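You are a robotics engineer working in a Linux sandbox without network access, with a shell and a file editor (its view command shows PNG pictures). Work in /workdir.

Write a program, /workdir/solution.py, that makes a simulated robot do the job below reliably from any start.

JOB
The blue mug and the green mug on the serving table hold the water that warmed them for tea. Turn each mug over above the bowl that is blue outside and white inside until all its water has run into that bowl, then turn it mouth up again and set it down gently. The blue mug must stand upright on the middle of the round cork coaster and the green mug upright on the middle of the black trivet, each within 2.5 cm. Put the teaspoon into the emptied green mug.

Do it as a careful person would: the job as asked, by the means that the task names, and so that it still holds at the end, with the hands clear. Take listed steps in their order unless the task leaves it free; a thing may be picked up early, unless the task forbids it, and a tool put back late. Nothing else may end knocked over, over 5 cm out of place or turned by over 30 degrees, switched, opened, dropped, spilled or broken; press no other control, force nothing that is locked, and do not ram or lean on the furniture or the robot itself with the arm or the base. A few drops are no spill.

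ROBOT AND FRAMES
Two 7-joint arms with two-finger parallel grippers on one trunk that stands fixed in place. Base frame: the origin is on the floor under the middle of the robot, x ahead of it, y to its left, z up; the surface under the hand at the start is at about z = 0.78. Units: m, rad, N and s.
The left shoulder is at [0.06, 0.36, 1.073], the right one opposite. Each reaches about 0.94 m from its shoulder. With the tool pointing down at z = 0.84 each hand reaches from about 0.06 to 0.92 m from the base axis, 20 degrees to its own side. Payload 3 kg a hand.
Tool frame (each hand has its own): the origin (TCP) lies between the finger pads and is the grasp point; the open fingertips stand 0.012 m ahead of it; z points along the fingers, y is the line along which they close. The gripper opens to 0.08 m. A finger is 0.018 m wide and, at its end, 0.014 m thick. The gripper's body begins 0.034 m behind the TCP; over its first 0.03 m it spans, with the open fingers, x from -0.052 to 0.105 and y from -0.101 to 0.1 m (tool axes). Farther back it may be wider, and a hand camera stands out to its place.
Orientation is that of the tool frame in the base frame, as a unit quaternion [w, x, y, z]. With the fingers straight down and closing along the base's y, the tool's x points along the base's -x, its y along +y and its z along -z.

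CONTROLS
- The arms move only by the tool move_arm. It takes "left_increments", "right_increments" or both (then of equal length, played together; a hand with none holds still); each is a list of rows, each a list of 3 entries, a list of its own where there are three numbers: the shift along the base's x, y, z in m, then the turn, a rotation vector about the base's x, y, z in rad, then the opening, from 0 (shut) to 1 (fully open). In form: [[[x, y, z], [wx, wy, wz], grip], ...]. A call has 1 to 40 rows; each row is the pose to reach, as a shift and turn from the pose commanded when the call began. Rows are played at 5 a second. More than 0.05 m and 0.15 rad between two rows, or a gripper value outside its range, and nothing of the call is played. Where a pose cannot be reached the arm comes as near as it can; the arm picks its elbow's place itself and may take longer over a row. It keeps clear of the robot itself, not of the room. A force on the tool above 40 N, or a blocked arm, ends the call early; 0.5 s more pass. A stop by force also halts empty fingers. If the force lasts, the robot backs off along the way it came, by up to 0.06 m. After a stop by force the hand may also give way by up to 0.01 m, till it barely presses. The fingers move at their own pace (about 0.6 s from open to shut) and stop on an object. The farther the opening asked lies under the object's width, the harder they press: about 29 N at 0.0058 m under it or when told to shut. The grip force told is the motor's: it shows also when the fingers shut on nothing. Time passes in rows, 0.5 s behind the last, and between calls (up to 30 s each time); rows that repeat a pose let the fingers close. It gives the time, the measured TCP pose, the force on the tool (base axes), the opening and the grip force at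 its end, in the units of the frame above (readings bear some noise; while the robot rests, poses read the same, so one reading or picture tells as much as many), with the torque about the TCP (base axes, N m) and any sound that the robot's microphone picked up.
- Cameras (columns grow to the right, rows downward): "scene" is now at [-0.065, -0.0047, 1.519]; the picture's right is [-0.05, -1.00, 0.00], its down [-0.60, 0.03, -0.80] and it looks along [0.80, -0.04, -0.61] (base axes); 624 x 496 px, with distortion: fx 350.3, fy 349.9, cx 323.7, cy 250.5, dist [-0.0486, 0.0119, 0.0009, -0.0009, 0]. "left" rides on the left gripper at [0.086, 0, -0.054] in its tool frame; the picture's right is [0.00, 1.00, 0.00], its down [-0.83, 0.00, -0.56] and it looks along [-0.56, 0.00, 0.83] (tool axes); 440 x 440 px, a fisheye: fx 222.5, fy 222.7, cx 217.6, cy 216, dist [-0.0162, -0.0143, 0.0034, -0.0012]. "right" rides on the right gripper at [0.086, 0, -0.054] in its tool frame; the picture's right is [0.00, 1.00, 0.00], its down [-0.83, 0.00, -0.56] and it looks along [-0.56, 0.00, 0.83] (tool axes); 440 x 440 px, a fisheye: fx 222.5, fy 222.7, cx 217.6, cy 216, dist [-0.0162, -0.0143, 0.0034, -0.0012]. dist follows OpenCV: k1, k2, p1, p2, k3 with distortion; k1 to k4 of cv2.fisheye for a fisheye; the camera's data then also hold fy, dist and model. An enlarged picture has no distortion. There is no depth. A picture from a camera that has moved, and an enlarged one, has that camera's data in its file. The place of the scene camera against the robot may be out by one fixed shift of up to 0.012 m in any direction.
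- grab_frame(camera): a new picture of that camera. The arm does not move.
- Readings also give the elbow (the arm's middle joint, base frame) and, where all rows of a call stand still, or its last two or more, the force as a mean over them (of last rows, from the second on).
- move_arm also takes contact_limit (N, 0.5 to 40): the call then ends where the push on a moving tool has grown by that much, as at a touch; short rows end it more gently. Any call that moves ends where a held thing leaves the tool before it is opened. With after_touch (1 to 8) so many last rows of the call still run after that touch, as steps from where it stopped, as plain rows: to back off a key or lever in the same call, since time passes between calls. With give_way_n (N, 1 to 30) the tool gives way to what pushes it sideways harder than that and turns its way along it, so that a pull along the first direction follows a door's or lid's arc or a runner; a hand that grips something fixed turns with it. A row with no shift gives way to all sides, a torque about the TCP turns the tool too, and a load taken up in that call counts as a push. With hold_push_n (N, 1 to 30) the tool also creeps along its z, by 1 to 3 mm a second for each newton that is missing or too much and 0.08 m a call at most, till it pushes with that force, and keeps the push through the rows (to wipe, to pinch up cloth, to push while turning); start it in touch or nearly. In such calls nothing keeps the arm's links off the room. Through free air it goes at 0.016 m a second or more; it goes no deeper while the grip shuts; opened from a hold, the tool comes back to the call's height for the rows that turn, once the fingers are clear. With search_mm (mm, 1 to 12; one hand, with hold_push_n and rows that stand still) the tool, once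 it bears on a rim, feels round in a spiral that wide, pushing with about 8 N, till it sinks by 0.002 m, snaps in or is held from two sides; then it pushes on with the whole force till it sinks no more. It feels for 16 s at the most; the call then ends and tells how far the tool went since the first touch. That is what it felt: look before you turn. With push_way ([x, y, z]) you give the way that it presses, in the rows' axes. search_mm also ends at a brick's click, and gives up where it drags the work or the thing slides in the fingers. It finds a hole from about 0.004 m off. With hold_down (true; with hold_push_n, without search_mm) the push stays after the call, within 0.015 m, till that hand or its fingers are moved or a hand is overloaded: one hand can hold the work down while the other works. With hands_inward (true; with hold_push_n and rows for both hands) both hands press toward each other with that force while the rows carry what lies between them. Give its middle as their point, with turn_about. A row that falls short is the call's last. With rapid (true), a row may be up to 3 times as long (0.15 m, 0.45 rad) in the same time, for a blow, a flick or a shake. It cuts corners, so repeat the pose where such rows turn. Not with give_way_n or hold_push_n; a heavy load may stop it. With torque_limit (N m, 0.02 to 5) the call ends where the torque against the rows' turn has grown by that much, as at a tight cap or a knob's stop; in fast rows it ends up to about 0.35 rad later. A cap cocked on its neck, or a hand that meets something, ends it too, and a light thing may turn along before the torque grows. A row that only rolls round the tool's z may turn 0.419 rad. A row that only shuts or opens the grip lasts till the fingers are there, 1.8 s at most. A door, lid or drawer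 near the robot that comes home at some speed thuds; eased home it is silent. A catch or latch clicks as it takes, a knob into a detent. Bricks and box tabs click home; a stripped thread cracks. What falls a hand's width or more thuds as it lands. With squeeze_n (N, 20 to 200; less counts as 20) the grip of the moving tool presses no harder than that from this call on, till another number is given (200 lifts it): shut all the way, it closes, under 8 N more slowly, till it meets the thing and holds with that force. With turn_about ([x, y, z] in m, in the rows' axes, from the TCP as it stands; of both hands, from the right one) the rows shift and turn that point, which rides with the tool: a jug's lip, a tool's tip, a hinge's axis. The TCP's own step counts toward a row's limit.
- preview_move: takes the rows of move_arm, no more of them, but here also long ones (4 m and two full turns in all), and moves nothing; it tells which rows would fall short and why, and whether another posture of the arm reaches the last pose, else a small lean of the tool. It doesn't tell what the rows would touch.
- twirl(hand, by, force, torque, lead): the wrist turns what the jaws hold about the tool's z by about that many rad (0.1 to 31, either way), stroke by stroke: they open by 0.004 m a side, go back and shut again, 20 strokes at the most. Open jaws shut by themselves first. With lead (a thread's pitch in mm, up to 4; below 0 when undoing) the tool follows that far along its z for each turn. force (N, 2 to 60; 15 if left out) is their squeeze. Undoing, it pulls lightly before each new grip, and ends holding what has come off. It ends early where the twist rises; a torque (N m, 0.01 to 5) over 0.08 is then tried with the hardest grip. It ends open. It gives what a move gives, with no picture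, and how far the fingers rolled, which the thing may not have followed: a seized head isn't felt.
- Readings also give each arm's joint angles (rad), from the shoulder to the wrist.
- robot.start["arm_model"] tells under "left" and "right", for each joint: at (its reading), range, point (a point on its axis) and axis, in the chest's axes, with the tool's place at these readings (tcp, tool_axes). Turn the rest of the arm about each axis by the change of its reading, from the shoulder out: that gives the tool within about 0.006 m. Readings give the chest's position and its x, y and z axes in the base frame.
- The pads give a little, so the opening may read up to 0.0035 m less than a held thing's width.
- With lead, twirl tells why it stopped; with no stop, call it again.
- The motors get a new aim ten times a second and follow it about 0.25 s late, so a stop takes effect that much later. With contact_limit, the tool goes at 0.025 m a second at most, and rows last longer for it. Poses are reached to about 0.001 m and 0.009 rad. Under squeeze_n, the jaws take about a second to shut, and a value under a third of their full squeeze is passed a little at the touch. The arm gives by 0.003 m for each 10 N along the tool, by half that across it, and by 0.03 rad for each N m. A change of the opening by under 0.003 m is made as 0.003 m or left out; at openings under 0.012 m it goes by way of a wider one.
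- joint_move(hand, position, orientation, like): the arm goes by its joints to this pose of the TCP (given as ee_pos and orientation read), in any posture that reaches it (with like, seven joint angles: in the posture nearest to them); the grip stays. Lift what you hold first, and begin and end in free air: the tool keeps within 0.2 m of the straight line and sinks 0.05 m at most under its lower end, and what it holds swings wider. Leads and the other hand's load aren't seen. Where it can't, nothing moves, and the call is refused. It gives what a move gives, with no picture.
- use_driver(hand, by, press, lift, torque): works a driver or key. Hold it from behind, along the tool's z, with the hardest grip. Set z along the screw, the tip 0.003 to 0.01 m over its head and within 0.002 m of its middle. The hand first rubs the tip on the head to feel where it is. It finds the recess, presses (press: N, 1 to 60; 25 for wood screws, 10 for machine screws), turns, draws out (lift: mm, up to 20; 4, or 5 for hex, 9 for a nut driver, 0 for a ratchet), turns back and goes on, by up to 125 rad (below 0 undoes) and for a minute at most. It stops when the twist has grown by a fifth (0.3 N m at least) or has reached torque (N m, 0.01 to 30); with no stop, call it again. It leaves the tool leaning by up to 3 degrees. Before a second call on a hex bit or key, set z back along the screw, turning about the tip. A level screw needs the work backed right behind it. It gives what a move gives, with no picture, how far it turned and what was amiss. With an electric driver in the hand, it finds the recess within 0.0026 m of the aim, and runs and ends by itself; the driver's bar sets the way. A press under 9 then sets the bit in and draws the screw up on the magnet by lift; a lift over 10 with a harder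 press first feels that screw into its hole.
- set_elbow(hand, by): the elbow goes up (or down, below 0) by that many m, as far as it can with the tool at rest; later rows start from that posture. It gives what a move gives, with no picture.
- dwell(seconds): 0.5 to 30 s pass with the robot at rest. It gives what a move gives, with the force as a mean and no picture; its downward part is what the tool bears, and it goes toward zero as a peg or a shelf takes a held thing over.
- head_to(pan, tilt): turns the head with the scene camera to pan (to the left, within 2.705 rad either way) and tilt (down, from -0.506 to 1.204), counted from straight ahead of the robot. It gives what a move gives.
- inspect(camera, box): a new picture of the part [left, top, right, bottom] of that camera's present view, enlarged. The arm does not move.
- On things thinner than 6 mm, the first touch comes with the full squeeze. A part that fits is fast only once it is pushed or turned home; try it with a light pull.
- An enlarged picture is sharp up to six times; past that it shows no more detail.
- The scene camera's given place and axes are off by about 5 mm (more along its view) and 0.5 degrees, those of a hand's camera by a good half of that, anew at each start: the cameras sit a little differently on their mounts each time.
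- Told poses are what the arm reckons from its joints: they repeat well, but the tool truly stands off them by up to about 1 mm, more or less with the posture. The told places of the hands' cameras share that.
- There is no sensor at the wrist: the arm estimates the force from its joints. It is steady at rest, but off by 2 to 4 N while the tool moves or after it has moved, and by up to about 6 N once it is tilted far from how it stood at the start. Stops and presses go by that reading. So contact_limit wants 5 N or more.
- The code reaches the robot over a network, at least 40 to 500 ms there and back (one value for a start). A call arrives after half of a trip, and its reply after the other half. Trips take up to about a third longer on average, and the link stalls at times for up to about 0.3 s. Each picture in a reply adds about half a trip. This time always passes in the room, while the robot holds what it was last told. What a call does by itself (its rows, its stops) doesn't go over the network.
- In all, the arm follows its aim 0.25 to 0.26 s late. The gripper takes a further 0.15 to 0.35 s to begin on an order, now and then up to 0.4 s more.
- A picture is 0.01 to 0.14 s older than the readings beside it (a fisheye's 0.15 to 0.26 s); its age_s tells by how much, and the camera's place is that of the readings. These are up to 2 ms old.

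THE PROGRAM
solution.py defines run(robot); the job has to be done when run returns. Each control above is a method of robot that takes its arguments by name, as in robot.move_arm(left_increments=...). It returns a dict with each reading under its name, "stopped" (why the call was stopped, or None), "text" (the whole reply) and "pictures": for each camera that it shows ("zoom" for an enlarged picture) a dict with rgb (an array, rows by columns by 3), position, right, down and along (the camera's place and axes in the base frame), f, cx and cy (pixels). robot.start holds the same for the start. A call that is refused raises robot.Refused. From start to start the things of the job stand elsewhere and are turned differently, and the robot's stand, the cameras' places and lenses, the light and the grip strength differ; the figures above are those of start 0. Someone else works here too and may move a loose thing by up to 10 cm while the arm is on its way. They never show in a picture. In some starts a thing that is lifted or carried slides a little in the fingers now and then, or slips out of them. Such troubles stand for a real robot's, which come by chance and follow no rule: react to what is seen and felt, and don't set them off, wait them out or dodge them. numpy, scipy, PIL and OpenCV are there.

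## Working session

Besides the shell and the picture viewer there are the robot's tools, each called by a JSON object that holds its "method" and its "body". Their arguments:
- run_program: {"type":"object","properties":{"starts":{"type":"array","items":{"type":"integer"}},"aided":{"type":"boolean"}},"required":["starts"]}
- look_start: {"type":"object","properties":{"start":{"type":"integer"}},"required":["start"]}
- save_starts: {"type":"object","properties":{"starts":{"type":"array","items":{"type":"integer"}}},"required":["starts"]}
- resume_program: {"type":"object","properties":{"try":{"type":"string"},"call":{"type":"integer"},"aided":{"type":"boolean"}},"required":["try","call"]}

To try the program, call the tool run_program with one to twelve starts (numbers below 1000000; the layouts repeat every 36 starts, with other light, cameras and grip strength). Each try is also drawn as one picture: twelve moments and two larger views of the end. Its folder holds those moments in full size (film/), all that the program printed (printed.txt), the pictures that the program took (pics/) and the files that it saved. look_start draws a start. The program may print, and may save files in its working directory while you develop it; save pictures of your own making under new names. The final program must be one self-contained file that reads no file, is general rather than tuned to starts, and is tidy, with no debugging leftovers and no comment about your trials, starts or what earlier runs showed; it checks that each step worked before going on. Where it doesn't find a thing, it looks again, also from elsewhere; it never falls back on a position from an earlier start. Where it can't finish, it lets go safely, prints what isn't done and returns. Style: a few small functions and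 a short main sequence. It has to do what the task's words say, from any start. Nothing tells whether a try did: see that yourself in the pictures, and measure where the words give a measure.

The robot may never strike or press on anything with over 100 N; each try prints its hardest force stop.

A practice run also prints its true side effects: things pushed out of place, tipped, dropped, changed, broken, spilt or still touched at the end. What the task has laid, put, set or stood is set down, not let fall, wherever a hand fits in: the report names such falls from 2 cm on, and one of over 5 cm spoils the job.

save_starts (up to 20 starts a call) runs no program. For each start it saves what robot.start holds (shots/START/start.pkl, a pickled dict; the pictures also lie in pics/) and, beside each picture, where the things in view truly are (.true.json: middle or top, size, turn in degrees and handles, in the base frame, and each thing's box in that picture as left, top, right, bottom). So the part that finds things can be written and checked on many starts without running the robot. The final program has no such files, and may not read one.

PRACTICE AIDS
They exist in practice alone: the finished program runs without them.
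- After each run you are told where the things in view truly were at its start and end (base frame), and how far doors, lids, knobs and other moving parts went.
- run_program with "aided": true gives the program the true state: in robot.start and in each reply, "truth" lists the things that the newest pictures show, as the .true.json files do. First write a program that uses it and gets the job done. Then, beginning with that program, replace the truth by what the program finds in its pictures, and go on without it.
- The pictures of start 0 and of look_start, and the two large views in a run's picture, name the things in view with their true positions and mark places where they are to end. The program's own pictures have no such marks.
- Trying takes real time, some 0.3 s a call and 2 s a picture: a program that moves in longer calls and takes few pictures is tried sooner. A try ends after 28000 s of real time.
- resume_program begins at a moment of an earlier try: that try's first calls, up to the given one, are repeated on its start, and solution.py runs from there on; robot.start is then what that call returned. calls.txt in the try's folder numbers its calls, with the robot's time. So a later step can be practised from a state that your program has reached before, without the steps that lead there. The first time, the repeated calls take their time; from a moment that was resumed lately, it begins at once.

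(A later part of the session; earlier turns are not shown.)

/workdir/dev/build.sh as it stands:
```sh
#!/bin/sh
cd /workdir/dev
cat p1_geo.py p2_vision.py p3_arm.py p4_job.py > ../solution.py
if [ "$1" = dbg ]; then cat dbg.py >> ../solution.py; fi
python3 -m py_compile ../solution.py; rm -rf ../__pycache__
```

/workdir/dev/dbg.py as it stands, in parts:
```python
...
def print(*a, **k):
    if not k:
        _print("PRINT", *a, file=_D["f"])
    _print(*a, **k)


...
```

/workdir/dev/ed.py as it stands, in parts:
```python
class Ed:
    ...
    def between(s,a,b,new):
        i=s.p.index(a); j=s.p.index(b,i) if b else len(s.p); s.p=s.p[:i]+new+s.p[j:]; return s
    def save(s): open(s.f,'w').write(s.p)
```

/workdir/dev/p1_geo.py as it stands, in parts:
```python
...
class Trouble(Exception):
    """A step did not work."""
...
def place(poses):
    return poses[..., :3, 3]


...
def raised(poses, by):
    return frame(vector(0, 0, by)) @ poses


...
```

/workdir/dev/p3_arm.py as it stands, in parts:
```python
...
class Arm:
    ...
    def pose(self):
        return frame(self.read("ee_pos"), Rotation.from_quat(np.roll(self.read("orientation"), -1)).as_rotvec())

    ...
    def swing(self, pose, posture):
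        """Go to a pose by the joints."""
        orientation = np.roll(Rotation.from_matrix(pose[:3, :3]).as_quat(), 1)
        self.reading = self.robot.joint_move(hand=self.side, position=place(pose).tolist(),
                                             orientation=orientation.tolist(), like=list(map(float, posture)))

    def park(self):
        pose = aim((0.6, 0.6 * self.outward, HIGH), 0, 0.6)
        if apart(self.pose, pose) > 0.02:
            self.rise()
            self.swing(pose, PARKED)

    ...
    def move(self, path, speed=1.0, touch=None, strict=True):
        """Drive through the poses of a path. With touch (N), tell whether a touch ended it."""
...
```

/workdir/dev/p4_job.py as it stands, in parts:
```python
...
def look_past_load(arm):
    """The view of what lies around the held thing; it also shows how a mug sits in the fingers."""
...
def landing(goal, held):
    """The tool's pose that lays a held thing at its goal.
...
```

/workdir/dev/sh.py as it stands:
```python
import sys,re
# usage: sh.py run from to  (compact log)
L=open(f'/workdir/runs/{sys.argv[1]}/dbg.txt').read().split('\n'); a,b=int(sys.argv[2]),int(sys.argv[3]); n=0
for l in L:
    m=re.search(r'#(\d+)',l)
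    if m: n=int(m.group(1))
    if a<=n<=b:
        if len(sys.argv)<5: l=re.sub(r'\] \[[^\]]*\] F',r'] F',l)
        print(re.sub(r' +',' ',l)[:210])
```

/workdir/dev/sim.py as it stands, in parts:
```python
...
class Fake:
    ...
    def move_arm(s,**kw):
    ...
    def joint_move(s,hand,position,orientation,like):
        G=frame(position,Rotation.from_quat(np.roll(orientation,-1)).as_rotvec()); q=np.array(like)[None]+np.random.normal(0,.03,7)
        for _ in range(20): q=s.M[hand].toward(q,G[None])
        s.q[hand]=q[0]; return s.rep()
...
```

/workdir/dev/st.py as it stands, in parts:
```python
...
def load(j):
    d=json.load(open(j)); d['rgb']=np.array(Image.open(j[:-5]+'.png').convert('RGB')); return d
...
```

```bash
cd /workdir/dev; python3 sh.py 033_start14 1 90
```

```text
 #1 4s joint l 0 [0.6 0.601 1.08 ] F [ 1.2 1. -1.3] op 0.0801 0.1 
 #2 9s joint r 0 [ 0.6 -0.6 1.08] F [0.8 1.6 1.5] op 0.0801 0.0 
 #7 find coaster 0.71 [0.699 0.439 0.78 ] h 0 err [-10.9 -15.7 -3. ] yaw -84.0 tilt 0 z [0.78, 0.786]
 #7 find coaster 0.37 [ 0.582 -0.264 0.78 ] h 0 err [-127.8 -719.2 -3. ] yaw -84.0 tilt 0 z [0.78, 0.786]
 #7 find coaster 0.35 [ 0.583 -0.262 0.78 ] h 0 err [-127.5 -716.9 -3. ] yaw -84.0 tilt 0 z [0.78, 0.786]
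 #7 find trivet 0.35 [ 0.604 -0.375 0.78 ] h 0 err [-12.1 -3. -9. ] yaw 91.0 tilt 0 z [0.78, 0.798]
 #7 find trivet 0.80 [ 0.603 -0.373 0.78 ] h 0 err [-13.1 -0.8 -9. ] yaw 91.0 tilt 0 z [0.78, 0.798]
 #7 find bowl 0.75 [0.862 0.115 0.78 ] h 0 err [-17.7 -9.8 -34. ] yaw 97.0 tilt 0 z [0.78, 0.848]
 #7 find bowl 0.74 [0.862 0.115 0.78 ] h 0 err [-17.5 -10. -34. ] yaw 97.0 tilt 0 z [0.78, 0.848]
 #7 find blue mug 0.81 [0.786 0.286 0.78 ] h 0 err [-15.6 -13.7 -47. ] yaw 180.0 tilt 0 z [0.78, 0.875]
 #7 find blue mug 0.63 [0.786 0.287 0.78 ] h 0 err [-16.1 -13. -47. ] yaw 180.0 tilt 0 z [0.78, 0.875]
 #7 find green mug 0.84 [ 0.652 -0.2 0.78 ] h 0 err [-12.2 -2.7 -47. ] yaw 180.0 tilt 0 z [0.78, 0.875]
 #7 find green mug 0.85 [ 0.652 -0.2 0.78 ] h 0 err [-12.2 -3. -47. ] yaw 180.0 tilt 0 z [0.78, 0.875]
 #7 find teaspoon 0.50 [0.532 0.27 0.78 ] h 96 err [-179. 346. -7.] yaw 62.0 tilt 0 z [0.78, 0.794]
 #7 find teaspoon 0.94 [ 0.698 -0.084 0.78 ] h 56 err [-13. -8. -7.] yaw 62.0 tilt 0 z [0.78, 0.794]
 #7 find teaspoon 0.62 [ 0.976 -0.14 0.78 ] h -8 err [265. -64. -7.] yaw 62.0 tilt 0 z [0.78, 0.794]
SURVEY unseen [] ['blue mug 176', 'green mug 180']
 plan room 0.32 cost -0.18 [-0.522 0.685 1. -0.466 1.388 2.754 0.943 2.65 0.001]
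 #8 33s joint l 0 [0.672 0.286 1.08 ] F [0.9 3.3 1.2] op 0.0801 0.0 
 #9 35s move_ l 6 [0.672 0.286 0.969] F [0.2 1.6 1.9] op 0.044 0.1 
 #10 find blue mug 0.95 [0.803 0.3 0.78 ] h 0 err [ 0.7 0. -47. ] yaw 180.0 tilt 0 z [0.78, 0.875]
 look blue mug off 21.3 heading 0.2
 #11 38s move_ l 10 [0.706 0.299 0.844] F [-0.4 1.4 2. ] op 0.044 0.1 
 #12 find blue mug 0.90 [0.801 0.299 0.78 ] h 0 err [ -0.6 -1.1 -47. ] yaw 180.0 tilt 0 z [0.78, 0.875]
 look blue mug off 1.7 heading -0.3
 #13 42s move_ l 11 [0.736 0.3 0.819] F [0.2 2.4 2.1] op 0.044 0.1 
 #14 44s move_ l 4 [0.736 0.3 0.818] F [0.3 2.3 2.1] op 0.0139 24.0 
 #15 48s move_ l 12 [0.736 0.299 0.928] F [ 0.3 2.3 -4.2] op 0.0139 23.9 
 #16 held blue mug tcp [-67.857 1.173 39.53 ] dip 33.3 tilt 6 h -0 err [ 0.4 -0.8 -4.1] yaw 179.0 tilt 6 z [0.879, 0.986]
 #17 52s move_ l 12 [0.788 0.113 0.924] F [-0.9 4.4 -2.1] op 0.0139 23.9 
 plan room 0.35 cost -0.21 [-0.698 0.653 -0.222 1.464 2.813 0.964 2.6 0.001]
 #18 58s joint l 0 [0.788 0.112 0.925] F [ 0.2 2.1 -2.6] op 0.0139 24.0 
 #19 60s joint l 0 [0.788 0.111 0.925] F [-1. 3.7 -4.2] op 0.0139 24.1 
 #20 63s move_ l 13 [0.788 0.171 0.935] F [ 0.7 2.4 -2.9] op 0.0139 23.5 
 #21 held blue mug tcp [-69.133 1.18 40.337] dip 33.3 tilt 20 h 7 err [ 2.5 0.6 -2.3] yaw -174.0 tilt 20 z [0.886, 1.002]
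 #21 find bowl 0.51 [0.879 0.125 0.78 ] h 0 err [ -1. -0.4 -34. ] yaw 97.0 tilt 0 z [0.78, 0.848]
 look bowl off 19.2 heading 0.0
 #22 67s move_ l 8 [0.79 0.138 0.925] F [-0.9 4.5 -2.7] op 0.0139 23.7 
 plan room 0.35 cost -0.24 [-0.152 0.904 -0.481 1.679 2.77 0.774 2.61 0. ]
 #23 72s joint l 0 [0.789 0.138 0.924] F [-0.3 2.2 -2.3] op 0.0139 24.1 
 #24 75s move_ l 12 [0.794 0.16 0.937] F [ 0.2 2.1 -3.2] op 0.0139 24.0 
 #25 held blue mug tcp [-68.497 1.556 39.823] dip 33.0 tilt 19 h 20 err [ 1.4 -0.2 -1.6] yaw -160.0 tilt 19 z [0.886, 1.003]
 #25 find bowl 0.47 [0.879 0.124 0.78 ] h 0 err [ -0.6 -0.8 -34. ] yaw 97.0 tilt 0 z [0.78, 0.848]
 look bowl off 0.5 heading 0.0
 #26 81s move_ l 23 [0.828 0.208 0.96 ] F [-0.1 3.2 -2.7] op 0.0139 24.3 
 #27 87s move_ l 23 [0.82 0.135 0.985] F [ 0.5 3.9 -0.9] op 0.0139 24.3 
 #29 96s move_ l 28 [0.804 0.126 0.925] F [ 0.6 4.9 -1.8] op 0.0139 23.8 
 #30 held blue mug tcp [-68.832 1.652 38.285] dip 23.9 tilt 9 h 36 err [ 1.2 -0.5 -3.6] yaw -145.0 tilt 9 z [0.871, 0.983]
 plan room 0.19 cost 0.03 [-0.001 0.279]
 #31 101s move_ l 9 [0.677 0.285 0.933] F [ 1.1 3.1 -3.7] op 0.0139 24.1 
 #32 held blue mug tcp [-69.607 1.336 37.966] dip 18.0 tilt 6 h 23 err [ 1.4 0.3 -3.2] yaw -157.0 tilt 6 z [0.884, 0.991]
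 #32 find coaster 0.82 [0.711 0.455 0.78 ] h 0 err [ 0.6 0.1 -3. ] yaw -84.0 tilt 0 z [0.78, 0.786]
 look coaster off 19.6 heading 0.0
 #33 105s move_ l 13 [0.648 0.428 0.859] F [ 0.2 3.2 -0.3] op 0.0139 23.5 
 #34 held blue mug tcp [-69.566 1.257 38.145] dip 17.9 tilt 2 h 24 err [ 2.3 -0.3 -1.3] yaw -156.0 tilt 2 z [0.818, 0.917]
 #35 108s move_ l 5 [0.648 0.428 0.841] F [-0.4 4.1 -0.5] op 0.0139 23.9 
 #36 111s move_ l 15 [0.648 0.428 0.824] F [0.4 3.4 0.4] op 0.0139 23.8 STOP stopped in row 12 (left hand): the force on the tool changed by as much as was asked; the commanded pose now lies on the row's line, 
 #37 113s move_ l 4 [0.648 0.428 0.824] F [0.6 3.8 1.3] op 0.0279 0.1 
 #38 116s move_ l 7 [0.597 0.405 0.844] F [1.2 4.2 0.6] op 0.0279 0.0 
 #39 118s move_ l 10 [0.597 0.405 1.08 ] F [-0.5 2.8 -0.2] op 0.044 0.0 
 #40 122s joint l 0 [0.6 0.6 1.08] F [2.3 1.5 1.9] op 0.044 0.0 
 #45 find coaster 0.32 [0.699 0.439 0.78 ] h 0 err [-10.6 -15.8 -3. ] yaw -84.0 tilt 0 z [0.78, 0.786]
 #45 find coaster 0.38 [ 0.583 -0.265 0.78 ] h 0 err [-127.5 -719.6 -3. ] yaw -84.0 tilt 0 z [0.78, 0.786]
 #45 find coaster 0.38 [ 0.582 -0.261 0.78 ] h 0 err [-128.5 -715.7 -3. ] yaw -84.0 tilt 0 z [0.78, 0.786]
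 #45 find trivet 0.35 [ 0.604 -0.375 0.78 ] h 0 err [-12.1 -3. -9. ] yaw 91.0 tilt 0 z [0.78, 0.798]
 #45 find trivet 0.80 [ 0.603 -0.373 0.78 ] h 0 err [-13.1 -0.8 -9. ] yaw 91.0 tilt 0 z [0.78, 0.798]
 #45 find bowl 0.75 [0.863 0.115 0.78 ] h 0 err [-17.4 -9.9 -34. ] yaw 97.0 tilt 0 z [0.78, 0.848]
 #45 find bowl 0.74 [0.863 0.115 0.78 ] h 0 err [-17.4 -9.9 -34. ] yaw 97.0 tilt 0 z [0.78, 0.848]
 #45 find blue mug 0.78 [0.696 0.437 0.786] h 0 err [-13.7 -18.6 -47. ] yaw -156.0 tilt 0 z [0.786, 0.881]
 #45 find green mug 0.84 [ 0.652 -0.2 0.78 ] h 0 err [-12.2 -2.7 -47. ] yaw 180.0 tilt 0 z [0.78, 0.875]
 #45 find green mug 0.85 [ 0.652 -0.2 0.78 ] h 0 err [-12.2 -3. -47. ] yaw 180.0 tilt 0 z [0.78, 0.875]
 #45 find teaspoon 0.51 [0.532 0.272 0.78 ] h 96 err [-179. 348. -7.] yaw 62.0 tilt 0 z [0.78, 0.794]
 #45 find teaspoon 0.94 [ 0.698 -0.084 0.78 ] h 56 err [-13. -8. -7.] yaw 62.0 tilt 0 z [0.78, 0.794]
 #45 find teaspoon 0.63 [ 0.976 -0.14 0.78 ] h -8 err [265. -64. -7.] yaw 62.0 tilt 0 z [0.78, 0.794]
SURVEY unseen ['coaster'] ['blue mug 24', 'green mug 180']
 plan room 0.22 cost -0.15 [ 0.175 0.598 -0.495 0.009 2.977 2.75 0.609 2.658 0.027]
 #46 147s joint r 0 [ 0.537 -0.2 1.08 ] F [ 0.4 2.2 -0.2] op 0.0801 0.0 
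 #47 149s move_ r 6 [ 0.538 -0.2 0.969] F [ 0.9 0.3 -0.1] op 0.044 0.2 
 #48 find green mug 0.99 [ 0.665 -0.196 0.78 ] h 0 err [ 0.9 1. -47. ] yaw 180.0 tilt 0 z [0.78, 0.875]
 look green mug off 13.7 heading -0.3
 #49 152s move_ r 10 [ 0.566 -0.195 0.841] F [ 0. 1.7 -0.3] op 0.044 0.1 
 #50 find green mug 0.93 [ 0.665 -0.197 0.78 ] h 0 err [ 1. 0.1 -47. ] yaw 180.0 tilt 0 z [0.78, 0.875]
 look green mug off 1.0 heading -0.6
 #51 156s move_ r 11 [ 0.599 -0.196 0.819] F [-0.3 2.1 0.5] op 0.044 0.1 
 #52 158s move_ r 4 [ 0.599 -0.196 0.819] F [-0.7 2. 0.7] op 0.0139 23.9 
 #53 161s move_ r 12 [ 0.6 -0.196 0.928] F [ 0.9 0.1 -3.1] op 0.0136 23.6 
 #54 held green mug tcp [-65.5 -0. 38.5] dip 34.3 tilt 0 h -1 err [68. 0.1 66.4] yaw 0.0 tilt 107 z [0.802, 0.94]
PRINT Trying to empty the green mug and stand it on the trivet: the mug does not show in the hand.
 #55 164s move_ r 6 [ 0.601 -0.194 0.878] F [0.5 0.4 1.8] op 0.0141 23.9 STOP stopped in row 6 (right hand): the force on the tool passed its limit at 40 N (the readings are from after the stop); the commanded 
 #56 held green mug tcp [-67.928 -1.233 46.359] dip 26.7 tilt 7 h -0 err [27.6 16.9 34. ] yaw 129.0 tilt 89 z [0.777, 0.897]
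 #57 167s move_ r 7 [ 0.601 -0.193 0.877] F [1.2 0.3 0.2] op 0.0143 24.1 STOP stopped in row 5 (right hand): the force on the tool passed its limit at 40 N (the readings are from after the stop); the commanded 
 #58 169s move_ r 34 [ 0.601 -0.193 0.877] F [ 1.8 0.9 -0.1] op 0.0143 23.6 STOP stopped in row 3 (right hand): the force on the tool changed by as much as was asked; the commanded pose now lies on the row's li
 #59 171s move_ r 4 [ 0.601 -0.193 0.877] F [ 1.3 1.4 -0.7] op 0.0282 0.2 
 #60 173s move_ r 7 [ 0.55 -0.193 0.907] F [ 2. 0.6 -0.8] op 0.0282 0.1 
 #61 176s move_ r 8 [ 0.549 -0.193 1.08 ] F [ 0.6 2.3 -0.8] op 0.0442 0.0 
 #62 179s joint r 0 [ 0.601 -0.599 1.08 ] F [ 0.1 2. -0.6] op 0.0442 0.1 
 #67 find coaster 0.33 [0.699 0.439 0.78 ] h 0 err [-10.6 -15.9 -3. ] yaw -84.0 tilt 0 z [0.78, 0.786]
 #67 find trivet 0.35 [ 0.604 -0.375 0.78 ] h 0 err [-12.1 -3. -9. ] yaw 91.0 tilt 0 z [0.78, 0.798]
 #67 find trivet 0.80 [ 0.603 -0.373 0.78 ] h 0 err [-13.1 -0.8 -9. ] yaw 91.0 tilt 0 z [0.78, 0.798]
 #67 find bowl 0.75 [0.863 0.115 0.78 ] h 0 err [-17.5 -9.9 -34. ] yaw 97.0 tilt 0 z [0.78, 0.848]
 #67 find bowl 0.74 [0.863 0.115 0.78 ] h 0 err [-17.4 -9.9 -34. ] yaw 97.0 tilt 0 z [0.78, 0.848]
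 #67 find blue mug 0.78 [0.697 0.438 0.786] h 0 err [-12.7 -17.1 -47. ] yaw -156.0 tilt 0 z [0.786, 0.881]
 #67 find teaspoon 0.51 [0.532 0.274 0.78 ] h 96 err [-179. 350. -7.] yaw 62.0 tilt 0 z [0.78, 0.794]
 #67 find teaspoon 0.60 [ 0.976 -0.14 0.78 ] h -8 err [265. -64. -7.] yaw 62.0 tilt 0 z [0.78, 0.794]
 #67 find teaspoon 0.59 [ 0.978 -0.14 0.78 ] h -12 err [267. -64. -7.] yaw 62.0 tilt 0 z [0.78, 0.794]
 #68 195s joint l 0 [0.6 0.22 1.08] F [1.3 4.4 0.2] op 0.044 0.1 
 #70 198s joint l 0 [0.599 0.6 1.08 ] F [0.7 1.9 0.5] op 0.044 0.1 
 #70 find coaster 0.32 [ 0.599 -0.234 0.78 ] h 0 err [-111.1 -688.8 -3. ] yaw -84.0 tilt 0 z [0.78, 0.786]
 #70 find teaspoon 0.48 [0.758 0.462 0.78 ] h -124 err [ 47. 538. -7.] yaw 62.0 tilt 0 z [0.78, 0.794]
 #71 203s joint r 0 [ 0.601 -0.219 1.08 ] F [ 1.4 0.2 -1.8] op 0.0442 0.0 
 #73 206s joint r 0 [ 0.601 -0.6 1.08 ] F [ 1.1 1.2 -1.1] op 0.0442 0.1 
 #73 find teaspoon 0.58 [ 0.716 -0.07 0.78 ] h 64 err [ 5. 6. -7.] yaw 62.0 tilt 0 z [0.78, 0.794]
SURVEY unseen ['coaster', 'green mug', 'teaspoon'] ['blue mug 22', 'green mug 187']
PRINT Trying to empty the green mug and stand it on the trivet: the green mug is nowhere to be seen.
 #78 find coaster 0.32 [0.699 0.439 0.78 ] h 0 err [-10.5 -15.9 -3. ] yaw -84.0 tilt 0 z [0.78, 0.786]
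 #78 find trivet 0.35 [ 0.604 -0.375 0.78 ] h 0 err [-12.1 -3. -9. ] yaw 91.0 tilt 0 z [0.78, 0.798]
 #78 find trivet 0.80 [ 0.603 -0.373 0.78 ] h 0 err [-13.1 -0.8 -9. ] yaw 91.0 tilt 0 z [0.78, 0.798]
 #78 find bowl 0.75 [0.863 0.115 0.78 ] h 0 err [-17.4 -9.9 -34. ] yaw 97.0 tilt 0 z [0.78, 0.848]
 #78 find bowl 0.74 [0.863 0.115 0.78 ] h 0 err [-17.4 -9.9 -34. ] yaw 97.0 tilt 0 z [0.78, 0.848]
 #78 find blue mug 0.78 [0.697 0.438 0.786] h 0 err [-12.7 -17.1 -47. ] yaw -156.0 tilt 0 z [0.786, 0.881]
 #78 find teaspoon 0.51 [0.532 0.272 0.78 ] h 96 err [-179. 348. -7.] yaw 62.0 tilt 0 z [0.78, 0.794]
 #78 find teaspoon 0.60 [ 0.976 -0.14 0.78 ] h -8 err [265. -64. -7.] yaw 62.0 tilt 0 z [0.78, 0.794]
 #78 find teaspoon 0.60 [ 0.978 -0.14 0.78 ] h -12 err [267. -64. -7.] yaw 62.0 tilt 0 z [0.78, 0.794]
 #79 224s joint l 0 [0.6 0.219 1.081] F [1.9 2.6 0.8] op 0.044 0.0 
 #81 228s joint l 0 [0.6 0.601 1.08 ] F [0.3 3.6 1. ] op 0.044 0.1 
 #81 find coaster 0.32 [ 0.599 -0.235 0.78 ] h 0 err [-111.1 -689.6 -3. ] yaw -84.0 tilt 0 z [0.78, 0.786]
 #81 find teaspoon 0.49 [0.756 0.46 0.78 ] h -124 err [ 45. 536. -7.] yaw 62.0 tilt 0 z [0.78, 0.794]
 #82 234s joint r 0 [ 0.6 -0.22 1.08] F [ 2.2 0.2 -1.3] op 0.0442 0.0 
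 #84 237s joint r 0 [ 0.6 -0.6 1.08] F [1. 1.2 0.4] op 0.0442 0.0 
 #84 find teaspoon 0.60 [ 0.716 -0.07 0.78 ] h 64 err [ 5. 6. -7.] yaw 62.0 tilt 0 z [0.78, 0.794]
SURVEY unseen ['coaster', 'green mug', 'teaspoon'] ['blue mug 22', 'green mug 187']
PRINT Trying to empty the green mug and stand it on the trivet: the green mug is nowhere to be seen.
 #89 find coaster 0.32 [0.699 0.439 0.78 ] h 0 err [-10.5 -15.8 -3. ] yaw -84.0 tilt 0 z [0.78, 0.786]
 #89 find trivet 0.35 [ 0.604 -0.375 0.78 ] h 0 err [-12.1 -3. -9. ] yaw 91.0 tilt 0 z [0.78, 0.798]
 #89 find trivet 0.79 [ 0.603 -0.373 0.78 ] h 0 err [-13.1 -0.8 -9. ] yaw 91.0 tilt 0 z [0.78, 0.798]
 #89 find bowl 0.75 [0.863 0.115 0.78 ] h 0 err [-17.4 -9.9 -34. ] yaw 97.0 tilt 0 z [0.78, 0.848]
 #89 find bowl 0.74 [0.863 0.115 0.78 ] h 0 err [-17.4 -9.9 -34. ] yaw 97.0 tilt 0 z [0.78, 0.848]
 #89 find blue mug 0.78 [0.697 0.438 0.786] h 0 err [-12.7 -17.1 -47. ] yaw -156.0 tilt 0 z [0.786, 0.881]
 #89 find teaspoon 0.51 [0.532 0.272 0.78 ] h 96 err [-179. 348. -7.] yaw 62.0 tilt 0 z [0.78, 0.794]
 #89 find teaspoon 0.60 [ 0.978 -0.14 0.78 ] h -8 err [267. -64. -7.] yaw 62.0 tilt 0 z [0.78, 0.794]
 #89 find teaspoon 0.59 [ 0.978 -0.14 0.78 ] h -8 err [267. -64. -7.] yaw 62.0 tilt 0 z [0.78, 0.794]
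 #90 254s joint l 0 [0.6 0.22 1.08] F [-0.6 3.3 1.5] op 0.044 0.1 
```

```bash
cd /workdir/dev; cat pic.py; python3 pic.py 033_start23 16 17 18; ls ../runs/033_start23/pics | head -60; cat ../runs/033_start23/printed.txt | head; cat exb.sh; cat ex6.py | head -80
```

```text
import sys,glob
# usage: pic.py run n... -> file names of the pictures of these calls
d='/workdir/runs/'+sys.argv[1]
calls=[int(l.split()[0]) for l in open(d+'/calls.txt') if l.split()[-1] in('grab_frame','inspect')]
js=[j for j in sorted(glob.glob(d+'/pics/*.json')) if '/000_' not in j and 'true' not in j]
J=dict(zip(calls,js))
print(' '.join(J[int(n)][:-5]+'.png' for n in sys.argv[2:]))
000_left.json
000_left.png
000_right.json
000_right.png
000_scene.json
000_scene.png
005_scene.json
005_scene.png
006_zoom.json
006_zoom.png
007_zoom.json
007_zoom.png
008_zoom.json
008_zoom.png
012_left.json
012_left.png
014_left.json
014_left.png
020_left.json
020_left.png
029_scene.json
029_scene.png
030_zoom.json
030_zoom.png
031_zoom.json
031_zoom.png
032_zoom.json
032_zoom.png
035_left.json
035_left.png
039_right.json
039_right.png
042_scene.json
042_scene.png
043_zoom.json
043_zoom.png
044_zoom.json
044_zoom.png
045_zoom.json
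045_zoom.png
048_left.json
048_left.png
052_right.json
052_right.png
055_scene.json
055_scene.png
056_zoom.json
056_zoom.png
057_zoom.json
057_zoom.png
058_zoom.json
058_zoom.png
061_left.json
061_left.png
064_right.json
064_right.png
068_scene.json
068_scene.png
069_zoom.json
069_zoom.png
Trying to empty the blue mug and stand it on the coaster: the blue mug has slipped out of the fingers.
Trying to empty the blue mug and stand it on the coaster: the blue mug is nowhere to be seen.
Trying to empty the blue mug and stand it on the coaster: the blue mug is nowhere to be seen.
Trying to empty the blue mug and stand it on the coaster: the blue mug is nowhere to be seen.
Not done: empty the blue mug and stand it on the coaster.
#!/bin/sh
cd /workdir/dev; f=$1; shift
(cat p1_geo.py p2_vision.py p3_arm.py p4_job.py; echo; for a in "$@"; do echo "$a"; done; cat $f) > ../solution.py
python3 -m py_compile ../solution.py; rm -rf ../__pycache__


# ---- experiment: holding margins at a limited squeeze
OUT = open("ex.txt", "w")
np.set_printoptions(precision=0, suppress=True, linewidth=220)
def _mug(arm, near=None):
    r = arm.robot.grab_frame(camera=arm.side)
    ts = [t for t in r["truth"] if t["name"] == "mug"]
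    return min(ts, key=lambda t: norm(np.array(t["centre"]) - place(arm.pose))) if ts else None
def _stand(t):
    y = np.radians(t["yaw"]); way = np.array([np.cos(y), np.sin(y), 0])
    return upright((*(np.array(t["centre"]) - .018 * way)[:2], t["foot_top_z"][0]), y + np.pi)
def _dev(arm, grasp):
    t = _mug(arm)
    return carry(inv(arm.pose @ inv(grasp)), [t["centre"]])[0] * 1e3 - (-18, 0, 47.5), t
def squeeze(arm, n, rows=3):
    arm.play(np.zeros((rows, 3)), np.zeros((rows, 3)), squeeze_n=n)
def _now(arm, grasp):
    ts = [t for t in arm.reading["truth"] if t["name"] == "mug"]
    t = min(ts, key=lambda t: norm(np.array(t["centre"]) - place(arm.pose)))
    return carry(inv(arm.pose @ inv(grasp)), [t["centre"]])[0] * 1e3 - (-18, 0, 47.5), t
def trials(arm, home):
    for dip, z, dr in GRASPS:
        r = dr
        t = _now(arm, np.eye(4))[1]
        if t["tilt"] > 5:
            print("tipped"); return
        mug = _stand(t)
        grasp = aim((-r / 1e3, 0, z / 1e3), 0, np.radians(dip))
        tool, line = mug @ grasp, ""
        try:
            arm.grip = .35
            arm.play(*difference(arm.pose, paced(np.array([arm.pose, backed(tool, .008), tool]), .8)))
            if strides(arm.pose, tool, .002, .03) > 1 or arm.reading["stopped"]:
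                print(dip, z, dr, "short", file=OUT, flush=True); continue
            arm.fingers(0)
            up = np.minimum(np.arange(1, 16) * .004, .014)
            arm.play(vector(0, 0, up), np.zeros((15, 3)))
            d, t = _now(arm, grasp); line = f"{arm.read('gripper_force'):.0f} {d[0]:.0f} {d[2]:.0f} {t['tilt']}"
            back = (place(home) - place(mug)) * (1, 1, 0)
            arm.robot.move_arm(**{arm.side + "_increments": [[[*back[:2], -h], [0, 0, 0], g] for h, g in ((0.003, 0), (.008, 0), (.012, 0), (.0135, 0), (.0135, 0), (.0135, .35), (.0135, .35), (.0135, .35))]})
            arm.fingers(.35)
        except Trouble as e:
            line += f" {e}"; let_go(arm)
        print(dip, z, dr, line, file=OUT, flush=True)
def pick_up(table, arm, name, grasp, *a):
    arm.move([backed(_stand(_mug(arm)) @ grasp, .03)], .7)
def run(robot):
    table = Table(robot)
    table.survey()
    for name in NAMES:
        arm, manner = take_mug(table, name)
        trials(arm, _stand(_mug(arm)))
        let_go(arm); arm.park()Traceback (most recent call last):
  File "/workdir/dev/pic.py", line 7, in <module>
    print(' '.join(J[int(n)][:-5]+'.png' for n in sys.argv[2:]))
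          ~~~~~~~~^^^^^^^^^^^^^^^^^^^^^^^^^^^^^^^^^^^^^^^^^^^^^
  File "/workdir/dev/pic.py", line 7, in <genexpr>
    print(' '.join(J[int(n)][:-5]+'.png' for n in sys.argv[2:]))
                   ~^^^^^^^^
KeyError: 17
```

```bash
cd /workdir/dev; cat > ex7.py <<'E'


# ---- experiment: carry in short calls
def run(robot):
    np.set_printoptions(precision=3, suppress=True)
    for i in range(22):
        r = robot.move_arm(left_increments=[[[0.0007, -0.007, 0], [0, 0, 0], 0], [[0.0014, -0.014, 0], [0, 0, 0], 0]])
        t = min([t for t in r["truth"] if t["name"] == "mug"], key=lambda t: norm(np.array(t["centre"]) - r["left_ee_pos"]))
        print(r["clock"], r["left_ee_pos"], r["left_opening"], r["left_wrist_force"], r["left_torque"], np.array(t["centre"]) - r["left_ee_pos"], t["tilt"], r["stopped"])
        if r["stopped"]:
            break
E
sh exb.sh ex7.py
```

```text
(no output)
```

{"method": "resume_program", "body": {"try": "033_start23", "call": 16, "aided": true}}

```text
start 23: the program ran to its end; ended at 59 s after 14 calls; force stops 0; side effects: mug tipped; spilled 53 ml or g; something was spilt; picture: runs/034_start23/film.png
truly, at the start (base frame, m): mug middle [0.876, 0.395, 0.827], turned 180.0 degrees; slop bowl middle [0.916, 0.067, 0.814], turned -109.0 degrees; coaster top [0.65, 0.288, 0.786], turned -166.0 degrees; mug middle [0.746, -0.221, 0.827], turned 180.0 degrees; trivet top [0.692, -0.406, 0.798], turned 158.0 degrees; teaspoon middle [0.726, -0.125, 0.787], turned 173.0 degrees; coaster middle [0.65, 0.288, 0.783], turned -166.0 degrees; trivet middle [0.692, -0.406, 0.789], turned 158.0 degrees
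truly, at the end (base frame, m): mug middle [0.94, 0.244, 0.831], turned 93.0 degrees; slop bowl middle [0.916, 0.067, 0.814], turned -109.0 degrees; coaster top [0.65, 0.288, 0.786], turned -166.0 degrees; mug middle [0.746, -0.221, 0.827], turned 180.0 degrees; trivet top [0.692, -0.406, 0.798], turned 158.0 degrees; teaspoon middle [0.726, -0.125, 0.787], turned 173.0 degrees; kettle switch middle [1.074, 0.252, 0.818], turned to 0.0 degrees (shut 0.0, open 14.0); coaster middle [0.65, 0.288, 0.783], turned -166.0 degrees; left serving table drawer middle [0.814, 0.146, 0.662], slid to 0.0 (shut 0.0, open 0.34); sugar bowl lid middle [1.07, 0.035, 0.856], turned -90.0 degrees; sugar bowl middle [1.07, 0.035, 0.812], turned -90.0 degrees; kettle middle [1.17, 0.276, 0.894], turned -90.0 degrees; kettle lid middle [1.171, 0.304, 0.995], turned to -0.0 degrees (shut 0.0, open 82.0); trivet middle [0.692, -0.406, 0.789], turned 158.0 degrees; kettle base middle [1.17, 0.308, 0.791], turned -90.0 degrees; tea bag middle [0.883, -0.172, 0.784]
truly, parts that move: kettle switch turns from 0 (shut) to 14 (open) degrees: 0 at the start, 0 to 0 on the way, 0 at the end; left serving table drawer slides from 0 (shut) to 340 (open) mm: 0 at the start, 0 to 0 on the way, 0 at the end; kettle lid turns from 0 (shut) to 82 (open) degrees: -0 at the start, -0 to -0 on the way, -0 at the end
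45.6 [0.8315, 0.3791, 0.9281] 0.0139 [-1.9, 0.0, -3.7] [-0.07, 0.01, 0.01] [ 0.046 -0.     0.009] 1 None
46.9 [0.8336, 0.3655, 0.9284] 0.0138 [0.0, -0.7, -5.5] [-0.04, -0.11, 0.11] [ 0.049 -0.001 -0.013] 29 None
47.9 [0.834, 0.3511, 0.9283] 0.0139 [-1.6, -0.5, -4.0] [0.0, -0.09, -0.03] [ 0.049 -0.    -0.013] 29 None
48.9 [0.8362, 0.3376, 0.9279] 0.0139 [-1.6, -2.2, -2.9] [0.09, 0.06, 0.15] [ 0.049 -0.001 -0.014] 29 None
50.0 [0.8368, 0.3242, 0.9281] 0.0139 [-1.1, 0.1, -3.4] [-0.09, 0.25, -0.14] [ 0.049 -0.    -0.013] 29 None
51.0 [0.8388, 0.3099, 0.9282] 0.0139 [-2.5, -0.4, -4.0] [0.13, 0.21, 0.07] [ 0.049  0.    -0.013] 29 None
52.1 [0.8401, 0.2956, 0.9281] 0.0139 [-2.5, 0.0, -2.9] [-0.11, 0.11, 0.03] [ 0.049 -0.001 -0.013] 29 None
53.1 [0.8412, 0.2819, 0.9276] 0.0139 [-1.8, -0.9, -3.9] [-0.14, 0.05, 0.1] [ 0.049  0.    -0.014] 29 None
54.1 [0.8429, 0.2679, 0.9278] 0.0139 [-1.8, -1.5, -4.5] [-0.02, -0.13, 0.12] [ 0.049  0.    -0.014] 29 None
55.2 [0.8439, 0.2537, 0.9281] 0.0139 [-1.0, -0.4, -4.9] [-0.05, 0.06, 0.07] [ 0.049 -0.001 -0.013] 29 None
56.2 [0.8457, 0.2401, 0.9286] 0.0139 [-1.7, -1.3, -4.0] [0.06, -0.05, 0.07] [ 0.049 -0.    -0.014] 29 None
57.3 [0.8473, 0.2262, 0.928] 0.0139 [-2.5, -0.7, -3.8] [-0.13, 0.05, 0.11] [ 0.049 -0.    -0.013] 29 None
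58.3 [0.8487, 0.2122, 0.9281] 0.0139 [-2.0, -1.3, -4.9] [-0.09, -0.06, 0.12] [ 0.049 -0.    -0.014] 29 None
59.4 [0.8501, 0.1973, 0.9285] 0.0 [-2.4, -0.2, -0.6] [-0.01, -0.32, 0.06] [ 0.09   0.038 -0.096] 89 stopped in row 2 (left hand): the held thing left the tool; the commanded pose is now the measured one
```

```bash
cd /workdir/dev
python3 - <<'E'
from ed import Ed
Ed('p3_arm.py').between('''    def swing(self, pose, posture):''','''    def park(self):''','''    def swing(self, pose, posture):
        """Go to a pose by the joints. The robot does not always find a way at the first asking."""
        goal = {"position": place(pose).tolist(), "like": list(map(float, posture)),
                "orientation": np.roll(Rotation.from_matrix(pose[:3, :3]).as_quat(), 1).tolist()}
        for _ in range(4):
            with suppress(self.robot.Refused):
                self.reading = self.robot.joint_move(hand=self.side, **goal)
                return
        raise Trouble(f"the {self.side} arm finds no way to its next posture")

''').save()
E
cat ed.py; sed -n '/def swing/,/def play/p' p3_arm.py; tail -12 o1 o2; cat sim.py
```

```text
class Ed:
    def __init__(s,f): s.f='/workdir/dev/'+f; s.p=open(s.f).read()
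    def rep(s,a,b):
        assert s.p.count(a)==1,(s.p.count(a),a)
        s.p=s.p.replace(a,b); return s
    def between(s,a,b,new):
        i=s.p.index(a); j=s.p.index(b,i) if b else len(s.p); s.p=s.p[:i]+new+s.p[j:]; return s
    def save(s): open(s.f,'w').write(s.p)
    def swing(self, pose, posture):
        """Go to a pose by the joints. The robot does not always find a way at the first asking."""
        goal = {"position": place(pose).tolist(), "like": list(map(float, posture)),
                "orientation": np.roll(Rotation.from_matrix(pose[:3, :3]).as_quat(), 1).tolist()}
        for _ in range(4):
            with suppress(self.robot.Refused):
                self.reading = self.robot.joint_move(hand=self.side, **goal)
                return
        raise Trouble(f"the {self.side} arm finds no way to its next posture")

    def park(self):
        pose = aim((0.6, 0.6 * self.outward, HIGH), 0, 0.6)
        if apart(self.pose, pose) > 0.02:
            self.rise()
            self.swing(pose, PARKED)

    def play(self, shifts, turns, **options):
"""kinematic-only fake robot for planner tests"""
import sys,time,pickle,types
src=''.join(open('/workdir/dev/'+f).read() for f in ['p1_geo.py','p2_vision.py','p3_arm.py','p4_job.py'])
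exec(compile(src,'solution','exec'))
from truth import start
np.set_printoptions(precision=2,suppress=True,linewidth=220)
L=pickle.load(open('/workdir/dev/layouts.pkl','rb'))
class Fake:
    class Refused(Exception): pass
    def __init__(s,st):
        s.start=st; s.M={k:Model(st,k) for k in('left','right')}; s.q={k:np.array(st[k+'_joint angles']) for k in s.M}; s.g={k:1 for k in s.M}; s.rows=0; s.minm=9
    def rep(s):
        r={'stopped':None,'pictures':{}}
        for k,M in s.M.items():
            P=M.forward(s.q[k][None])[0][0]
            r[k+'_ee_pos']=place(P); r[k+'_orientation']=np.roll(Rotation.from_matrix(P[:3,:3]).as_quat(),1); r[k+'_joint angles']=s.q[k]; r[k+'_opening']=max(0.0138,s.g[k]*.08)
        return r
    def move_arm(s,**kw):
        for k,M in s.M.items():
            if k+'_increments' in kw:
                P=M.forward(s.q[k][None])[0][0]; rows=kw[k+'_increments']; assert len(rows)<=40
                for d,w,g in rows:
                    G=frame(turn=w)@P; G[:3,3]=place(P)+d; s.g[k]=g; s.rows+=1
                    for _ in range(4): s.q[k]=np.clip(M.toward(s.q[k][None],G[None])[0],M.low,M.high)
                    s.minm=min(s.minm,np.minimum(s.q[k]-M.low,M.high-s.q[k]).min())
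        return s.rep()
    def joint_move(s,hand,position,orientation,like):
        G=frame(position,Rotation.from_quat(np.roll(orientation,-1)).as_rotvec()); q=np.array(like)[None]+np.random.normal(0,.03,7)
        for _ in range(20): q=s.M[hand].toward(q,G[None])
        s.q[hand]=q[0]; return s.rep()
    def dwell(s,seconds): return s.rep()
log=[]
_search=search
def search(rate,ranges):
    v=_search(rate,ranges); r,c=rate(v[:,None]); log.append(f'{r[0]:.2f}')
    if len(v)==16: log.append(f'a{np.degrees(v[8]):.0f}')
    if len(v)==15: log.append(f'lay{v[8:]}')
    if len(v)==14: log.append(f'd{np.degrees(v[9]):.0f}{"f" if v[10]>0 else ""} k{v[11]:.2f} l{v[13]:.2f}')
    return v
Arm.view=lambda s:None
look_past_load=lambda arm:None
Table.look=lambda s,view,name,handle=0:0.0
def _survey(T):
    for a in T.arms: a.park()
    T.unseen=[]
Table.zoom=lambda *a:[0]
share_changed=lambda *a:1
Table.survey=_survey
_move=Arm.move
def _mv(s,path,speed=1.0,touch=None,strict=True):
    if touch and speed==0.07 : path=[raised(path[0],.015)]
    _move(s,path,speed,None,strict); return bool(touch)
Arm.move=_mv
_enter=Arm.enter
def _en(s,*a):
    log.append(s.side[0].upper())
    try: return _enter(s,*a)
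    except OutOfReach: log.append('x'); raise
Arm.enter=_en
_init=Table.__init__
def _in(T,R):
    _init(T,R); s=R.layout
    for n in ROUND: T.poses[n]=upright((*s[n],TABLE))
    T.poses['teaspoon']=upright((*s['spoon'][0],TABLE),np.radians(s['spoon'][1]))
Table.__init__=_in
_print=print
print=lambda *a,**k:log.append('<'+a[0][-30:]+'>')
if __name__=='__main__':
  for s in (map(int,sys.argv[1:]) if len(sys.argv)>1 else range(36)):
    R=Fake(start(s%36)); R.layout=dict(L[s%36]); t0=time.time(); log.clear()
    if s>=36:
        g=np.random.default_rng(s); n=['blue mug','green mug','bowl','coaster','trivet','spoon'][g.integers(6)]
        for _ in range(100):
            a=g.uniform(0,7); d=g.uniform(.05,.1)*np.array([np.cos(a),np.sin(a)])
            at=np.array(R.layout[n][0] if n=='spoon' else R.layout[n])+d
            rad=lambda k: .06 if k=='spoon' else ROUND[k].radius+.01
            if at[0]>.6 and all(norm(at-np.array(v[0] if k=='spoon' else v))>rad(k)+rad(n) for k,v in R.layout.items() if k!=n): break
        R.layout[n]=(at,R.layout[n][1]+g.uniform(-30,30)) if n=='spoon' else at
        log.append(f'{n}{d}')
    run(R)
    _print(s,' '.join(log),f'min {R.minm:.2f} rows {R.rows} {time.time()-t0:.0f}s',flush=True)tail: option used in invalid context -- 1
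```

```bash
cd /workdir/dev; python3 - <<'E'
from ed import Ed
Ed('p4_job.py').between('''    arm.move([start, above, raised(tool, 0.03)], 0.7, strict=strict)''','''    gap = place(arm.pose)[2] - place(tool)[2]
    for _ in range(5):''','''    arm.move([start, above], 0.7, strict=strict)
    for gap in (0.03, 0.012):
        with suppress(Trouble):
            look_past_load(arm)
        tool = landing(goal, arm.load.pose)
        arm.move([raised(tool, gap)], 0.3, touch=10, strict=strict)
''').save()
E
sed -n '/^def lay_down/,/^def free_hands/p' p4_job.py; cat o1 | tail -n 5; cat o2 | tail -n 7; sh build.sh dbg
```

```text
def lay_down(table, arm, goal, strict=True):
    """Bring the held thing over its goal, lower it gently till it rests there, and let go."""
    table.poses[arm.load.name] = goal
    tool = landing(goal, arm.load.pose)
    start = raised(arm.pose, max(CLEAR - load_outline(arm)[:, 2].min(), 0) * (apart(arm.pose, tool) > 0.04))
    above = raised(tool, max(place(start)[2] - place(tool)[2], 0.03))
    arm.move([start, above], 0.7, strict=strict)
    for gap in (0.03, 0.012):
        with suppress(Trouble):
            look_past_load(arm)
        tool = landing(goal, arm.load.pose)
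        arm.move([raised(tool, gap)], 0.3, touch=10, strict=strict)
    gap = place(arm.pose)[2] - place(tool)[2]
    for _ in range(5):
        arm.move([raised(arm.pose, -gap - 0.015)], 0.07, touch=5, strict=False)
        gap, before = place(arm.pose)[2] - place(tool)[2], gap
        if gap < 0.004 or before - gap < 0.002:
            break
    let_go(arm)


def free_hands(table):
13 L 0.29 a37 0.31 0.35 R 0.20 a32 0.24 0.31 R 0.34 d60 k-0.00 l0.34 0.35 <Done.> min 0.27 rows 510 35s
14 L 0.33 a40 0.35 0.35 R 0.19 a33 0.23 0.35 R 0.35 d73f k-0.00 l-0.02 0.35 <Done.> min 0.12 rows 510 36s
15 L 0.34 a41 0.35 0.35 R 0.16 a34 0.22 0.17 R 0.16 d95 k0.00 l0.09 0.17 <Done.> min 0.19 rows 532 39s
16 L 0.24 a37 0.35 0.35 R 0.23 a38 0.24 0.18 R 0.16 d48 k-0.04 l0.22 0.25 <Done.> min 0.18 rows 532 37s
17 L 0.29 a38 0.30 0.35 R 0.27 a35 0.34 0.35 R 0.34 d75f k-0.01 l-0.02 0.32 <Done.> min 0.30 rows 530 40s
28 L 0.33 a40 0.32 0.35 R 0.27 a35 0.31 0.33 R 0.32 d77f k0.01 l-0.04 0.36 <Done.> min 0.30 rows 525 40s
29 L 0.22 a41 0.36 0.35 R 0.09 a31 0.13 0.13 R 0.22 d72f k-0.00 l0.18 0.28 <Done.> min 0.13 rows 531 44s
30 L 0.28 a36 0.32 0.34 R 0.27 a36 0.32 0.35 R 0.14 d89 k-0.00 l0.22 0.18 <Done.> min 0.28 rows 523 35s
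31 L 0.21 a38 0.28 0.35 R 0.26 a35 0.26 0.28 R 0.31 d60 k0.00 l0.27 0.34 <Done.> min 0.26 rows 520 38s
32 L 0.27 a41 0.28 0.35 R 0.27 a35 0.30 0.35 R x L x L 0.35 lay[ 0.    1.38 -0.88  0.   -0.01  0.02  0.86] R 0.25 d88f k-0.00 l-0.05 0.28 <Done.> min 0.28 rows 653 70s
33 L 0.30 a39 0.35 0.35 R 0.26 a34 0.30 0.35 R x L x L 0.35 lay[-0.03  1.31  0.39 -0.   -0.02  0.08  0.46] R 0.27 d74 k0.00 l0.35 0.26 <Done.> min 0.32 rows 623 70s
34 L 0.26 a38 0.36 0.35 R 0.19 a32 0.23 0.36 R 0.31 d73f k-0.01 l0.02 0.30 <Done.> min 0.22 rows 530 39s
```

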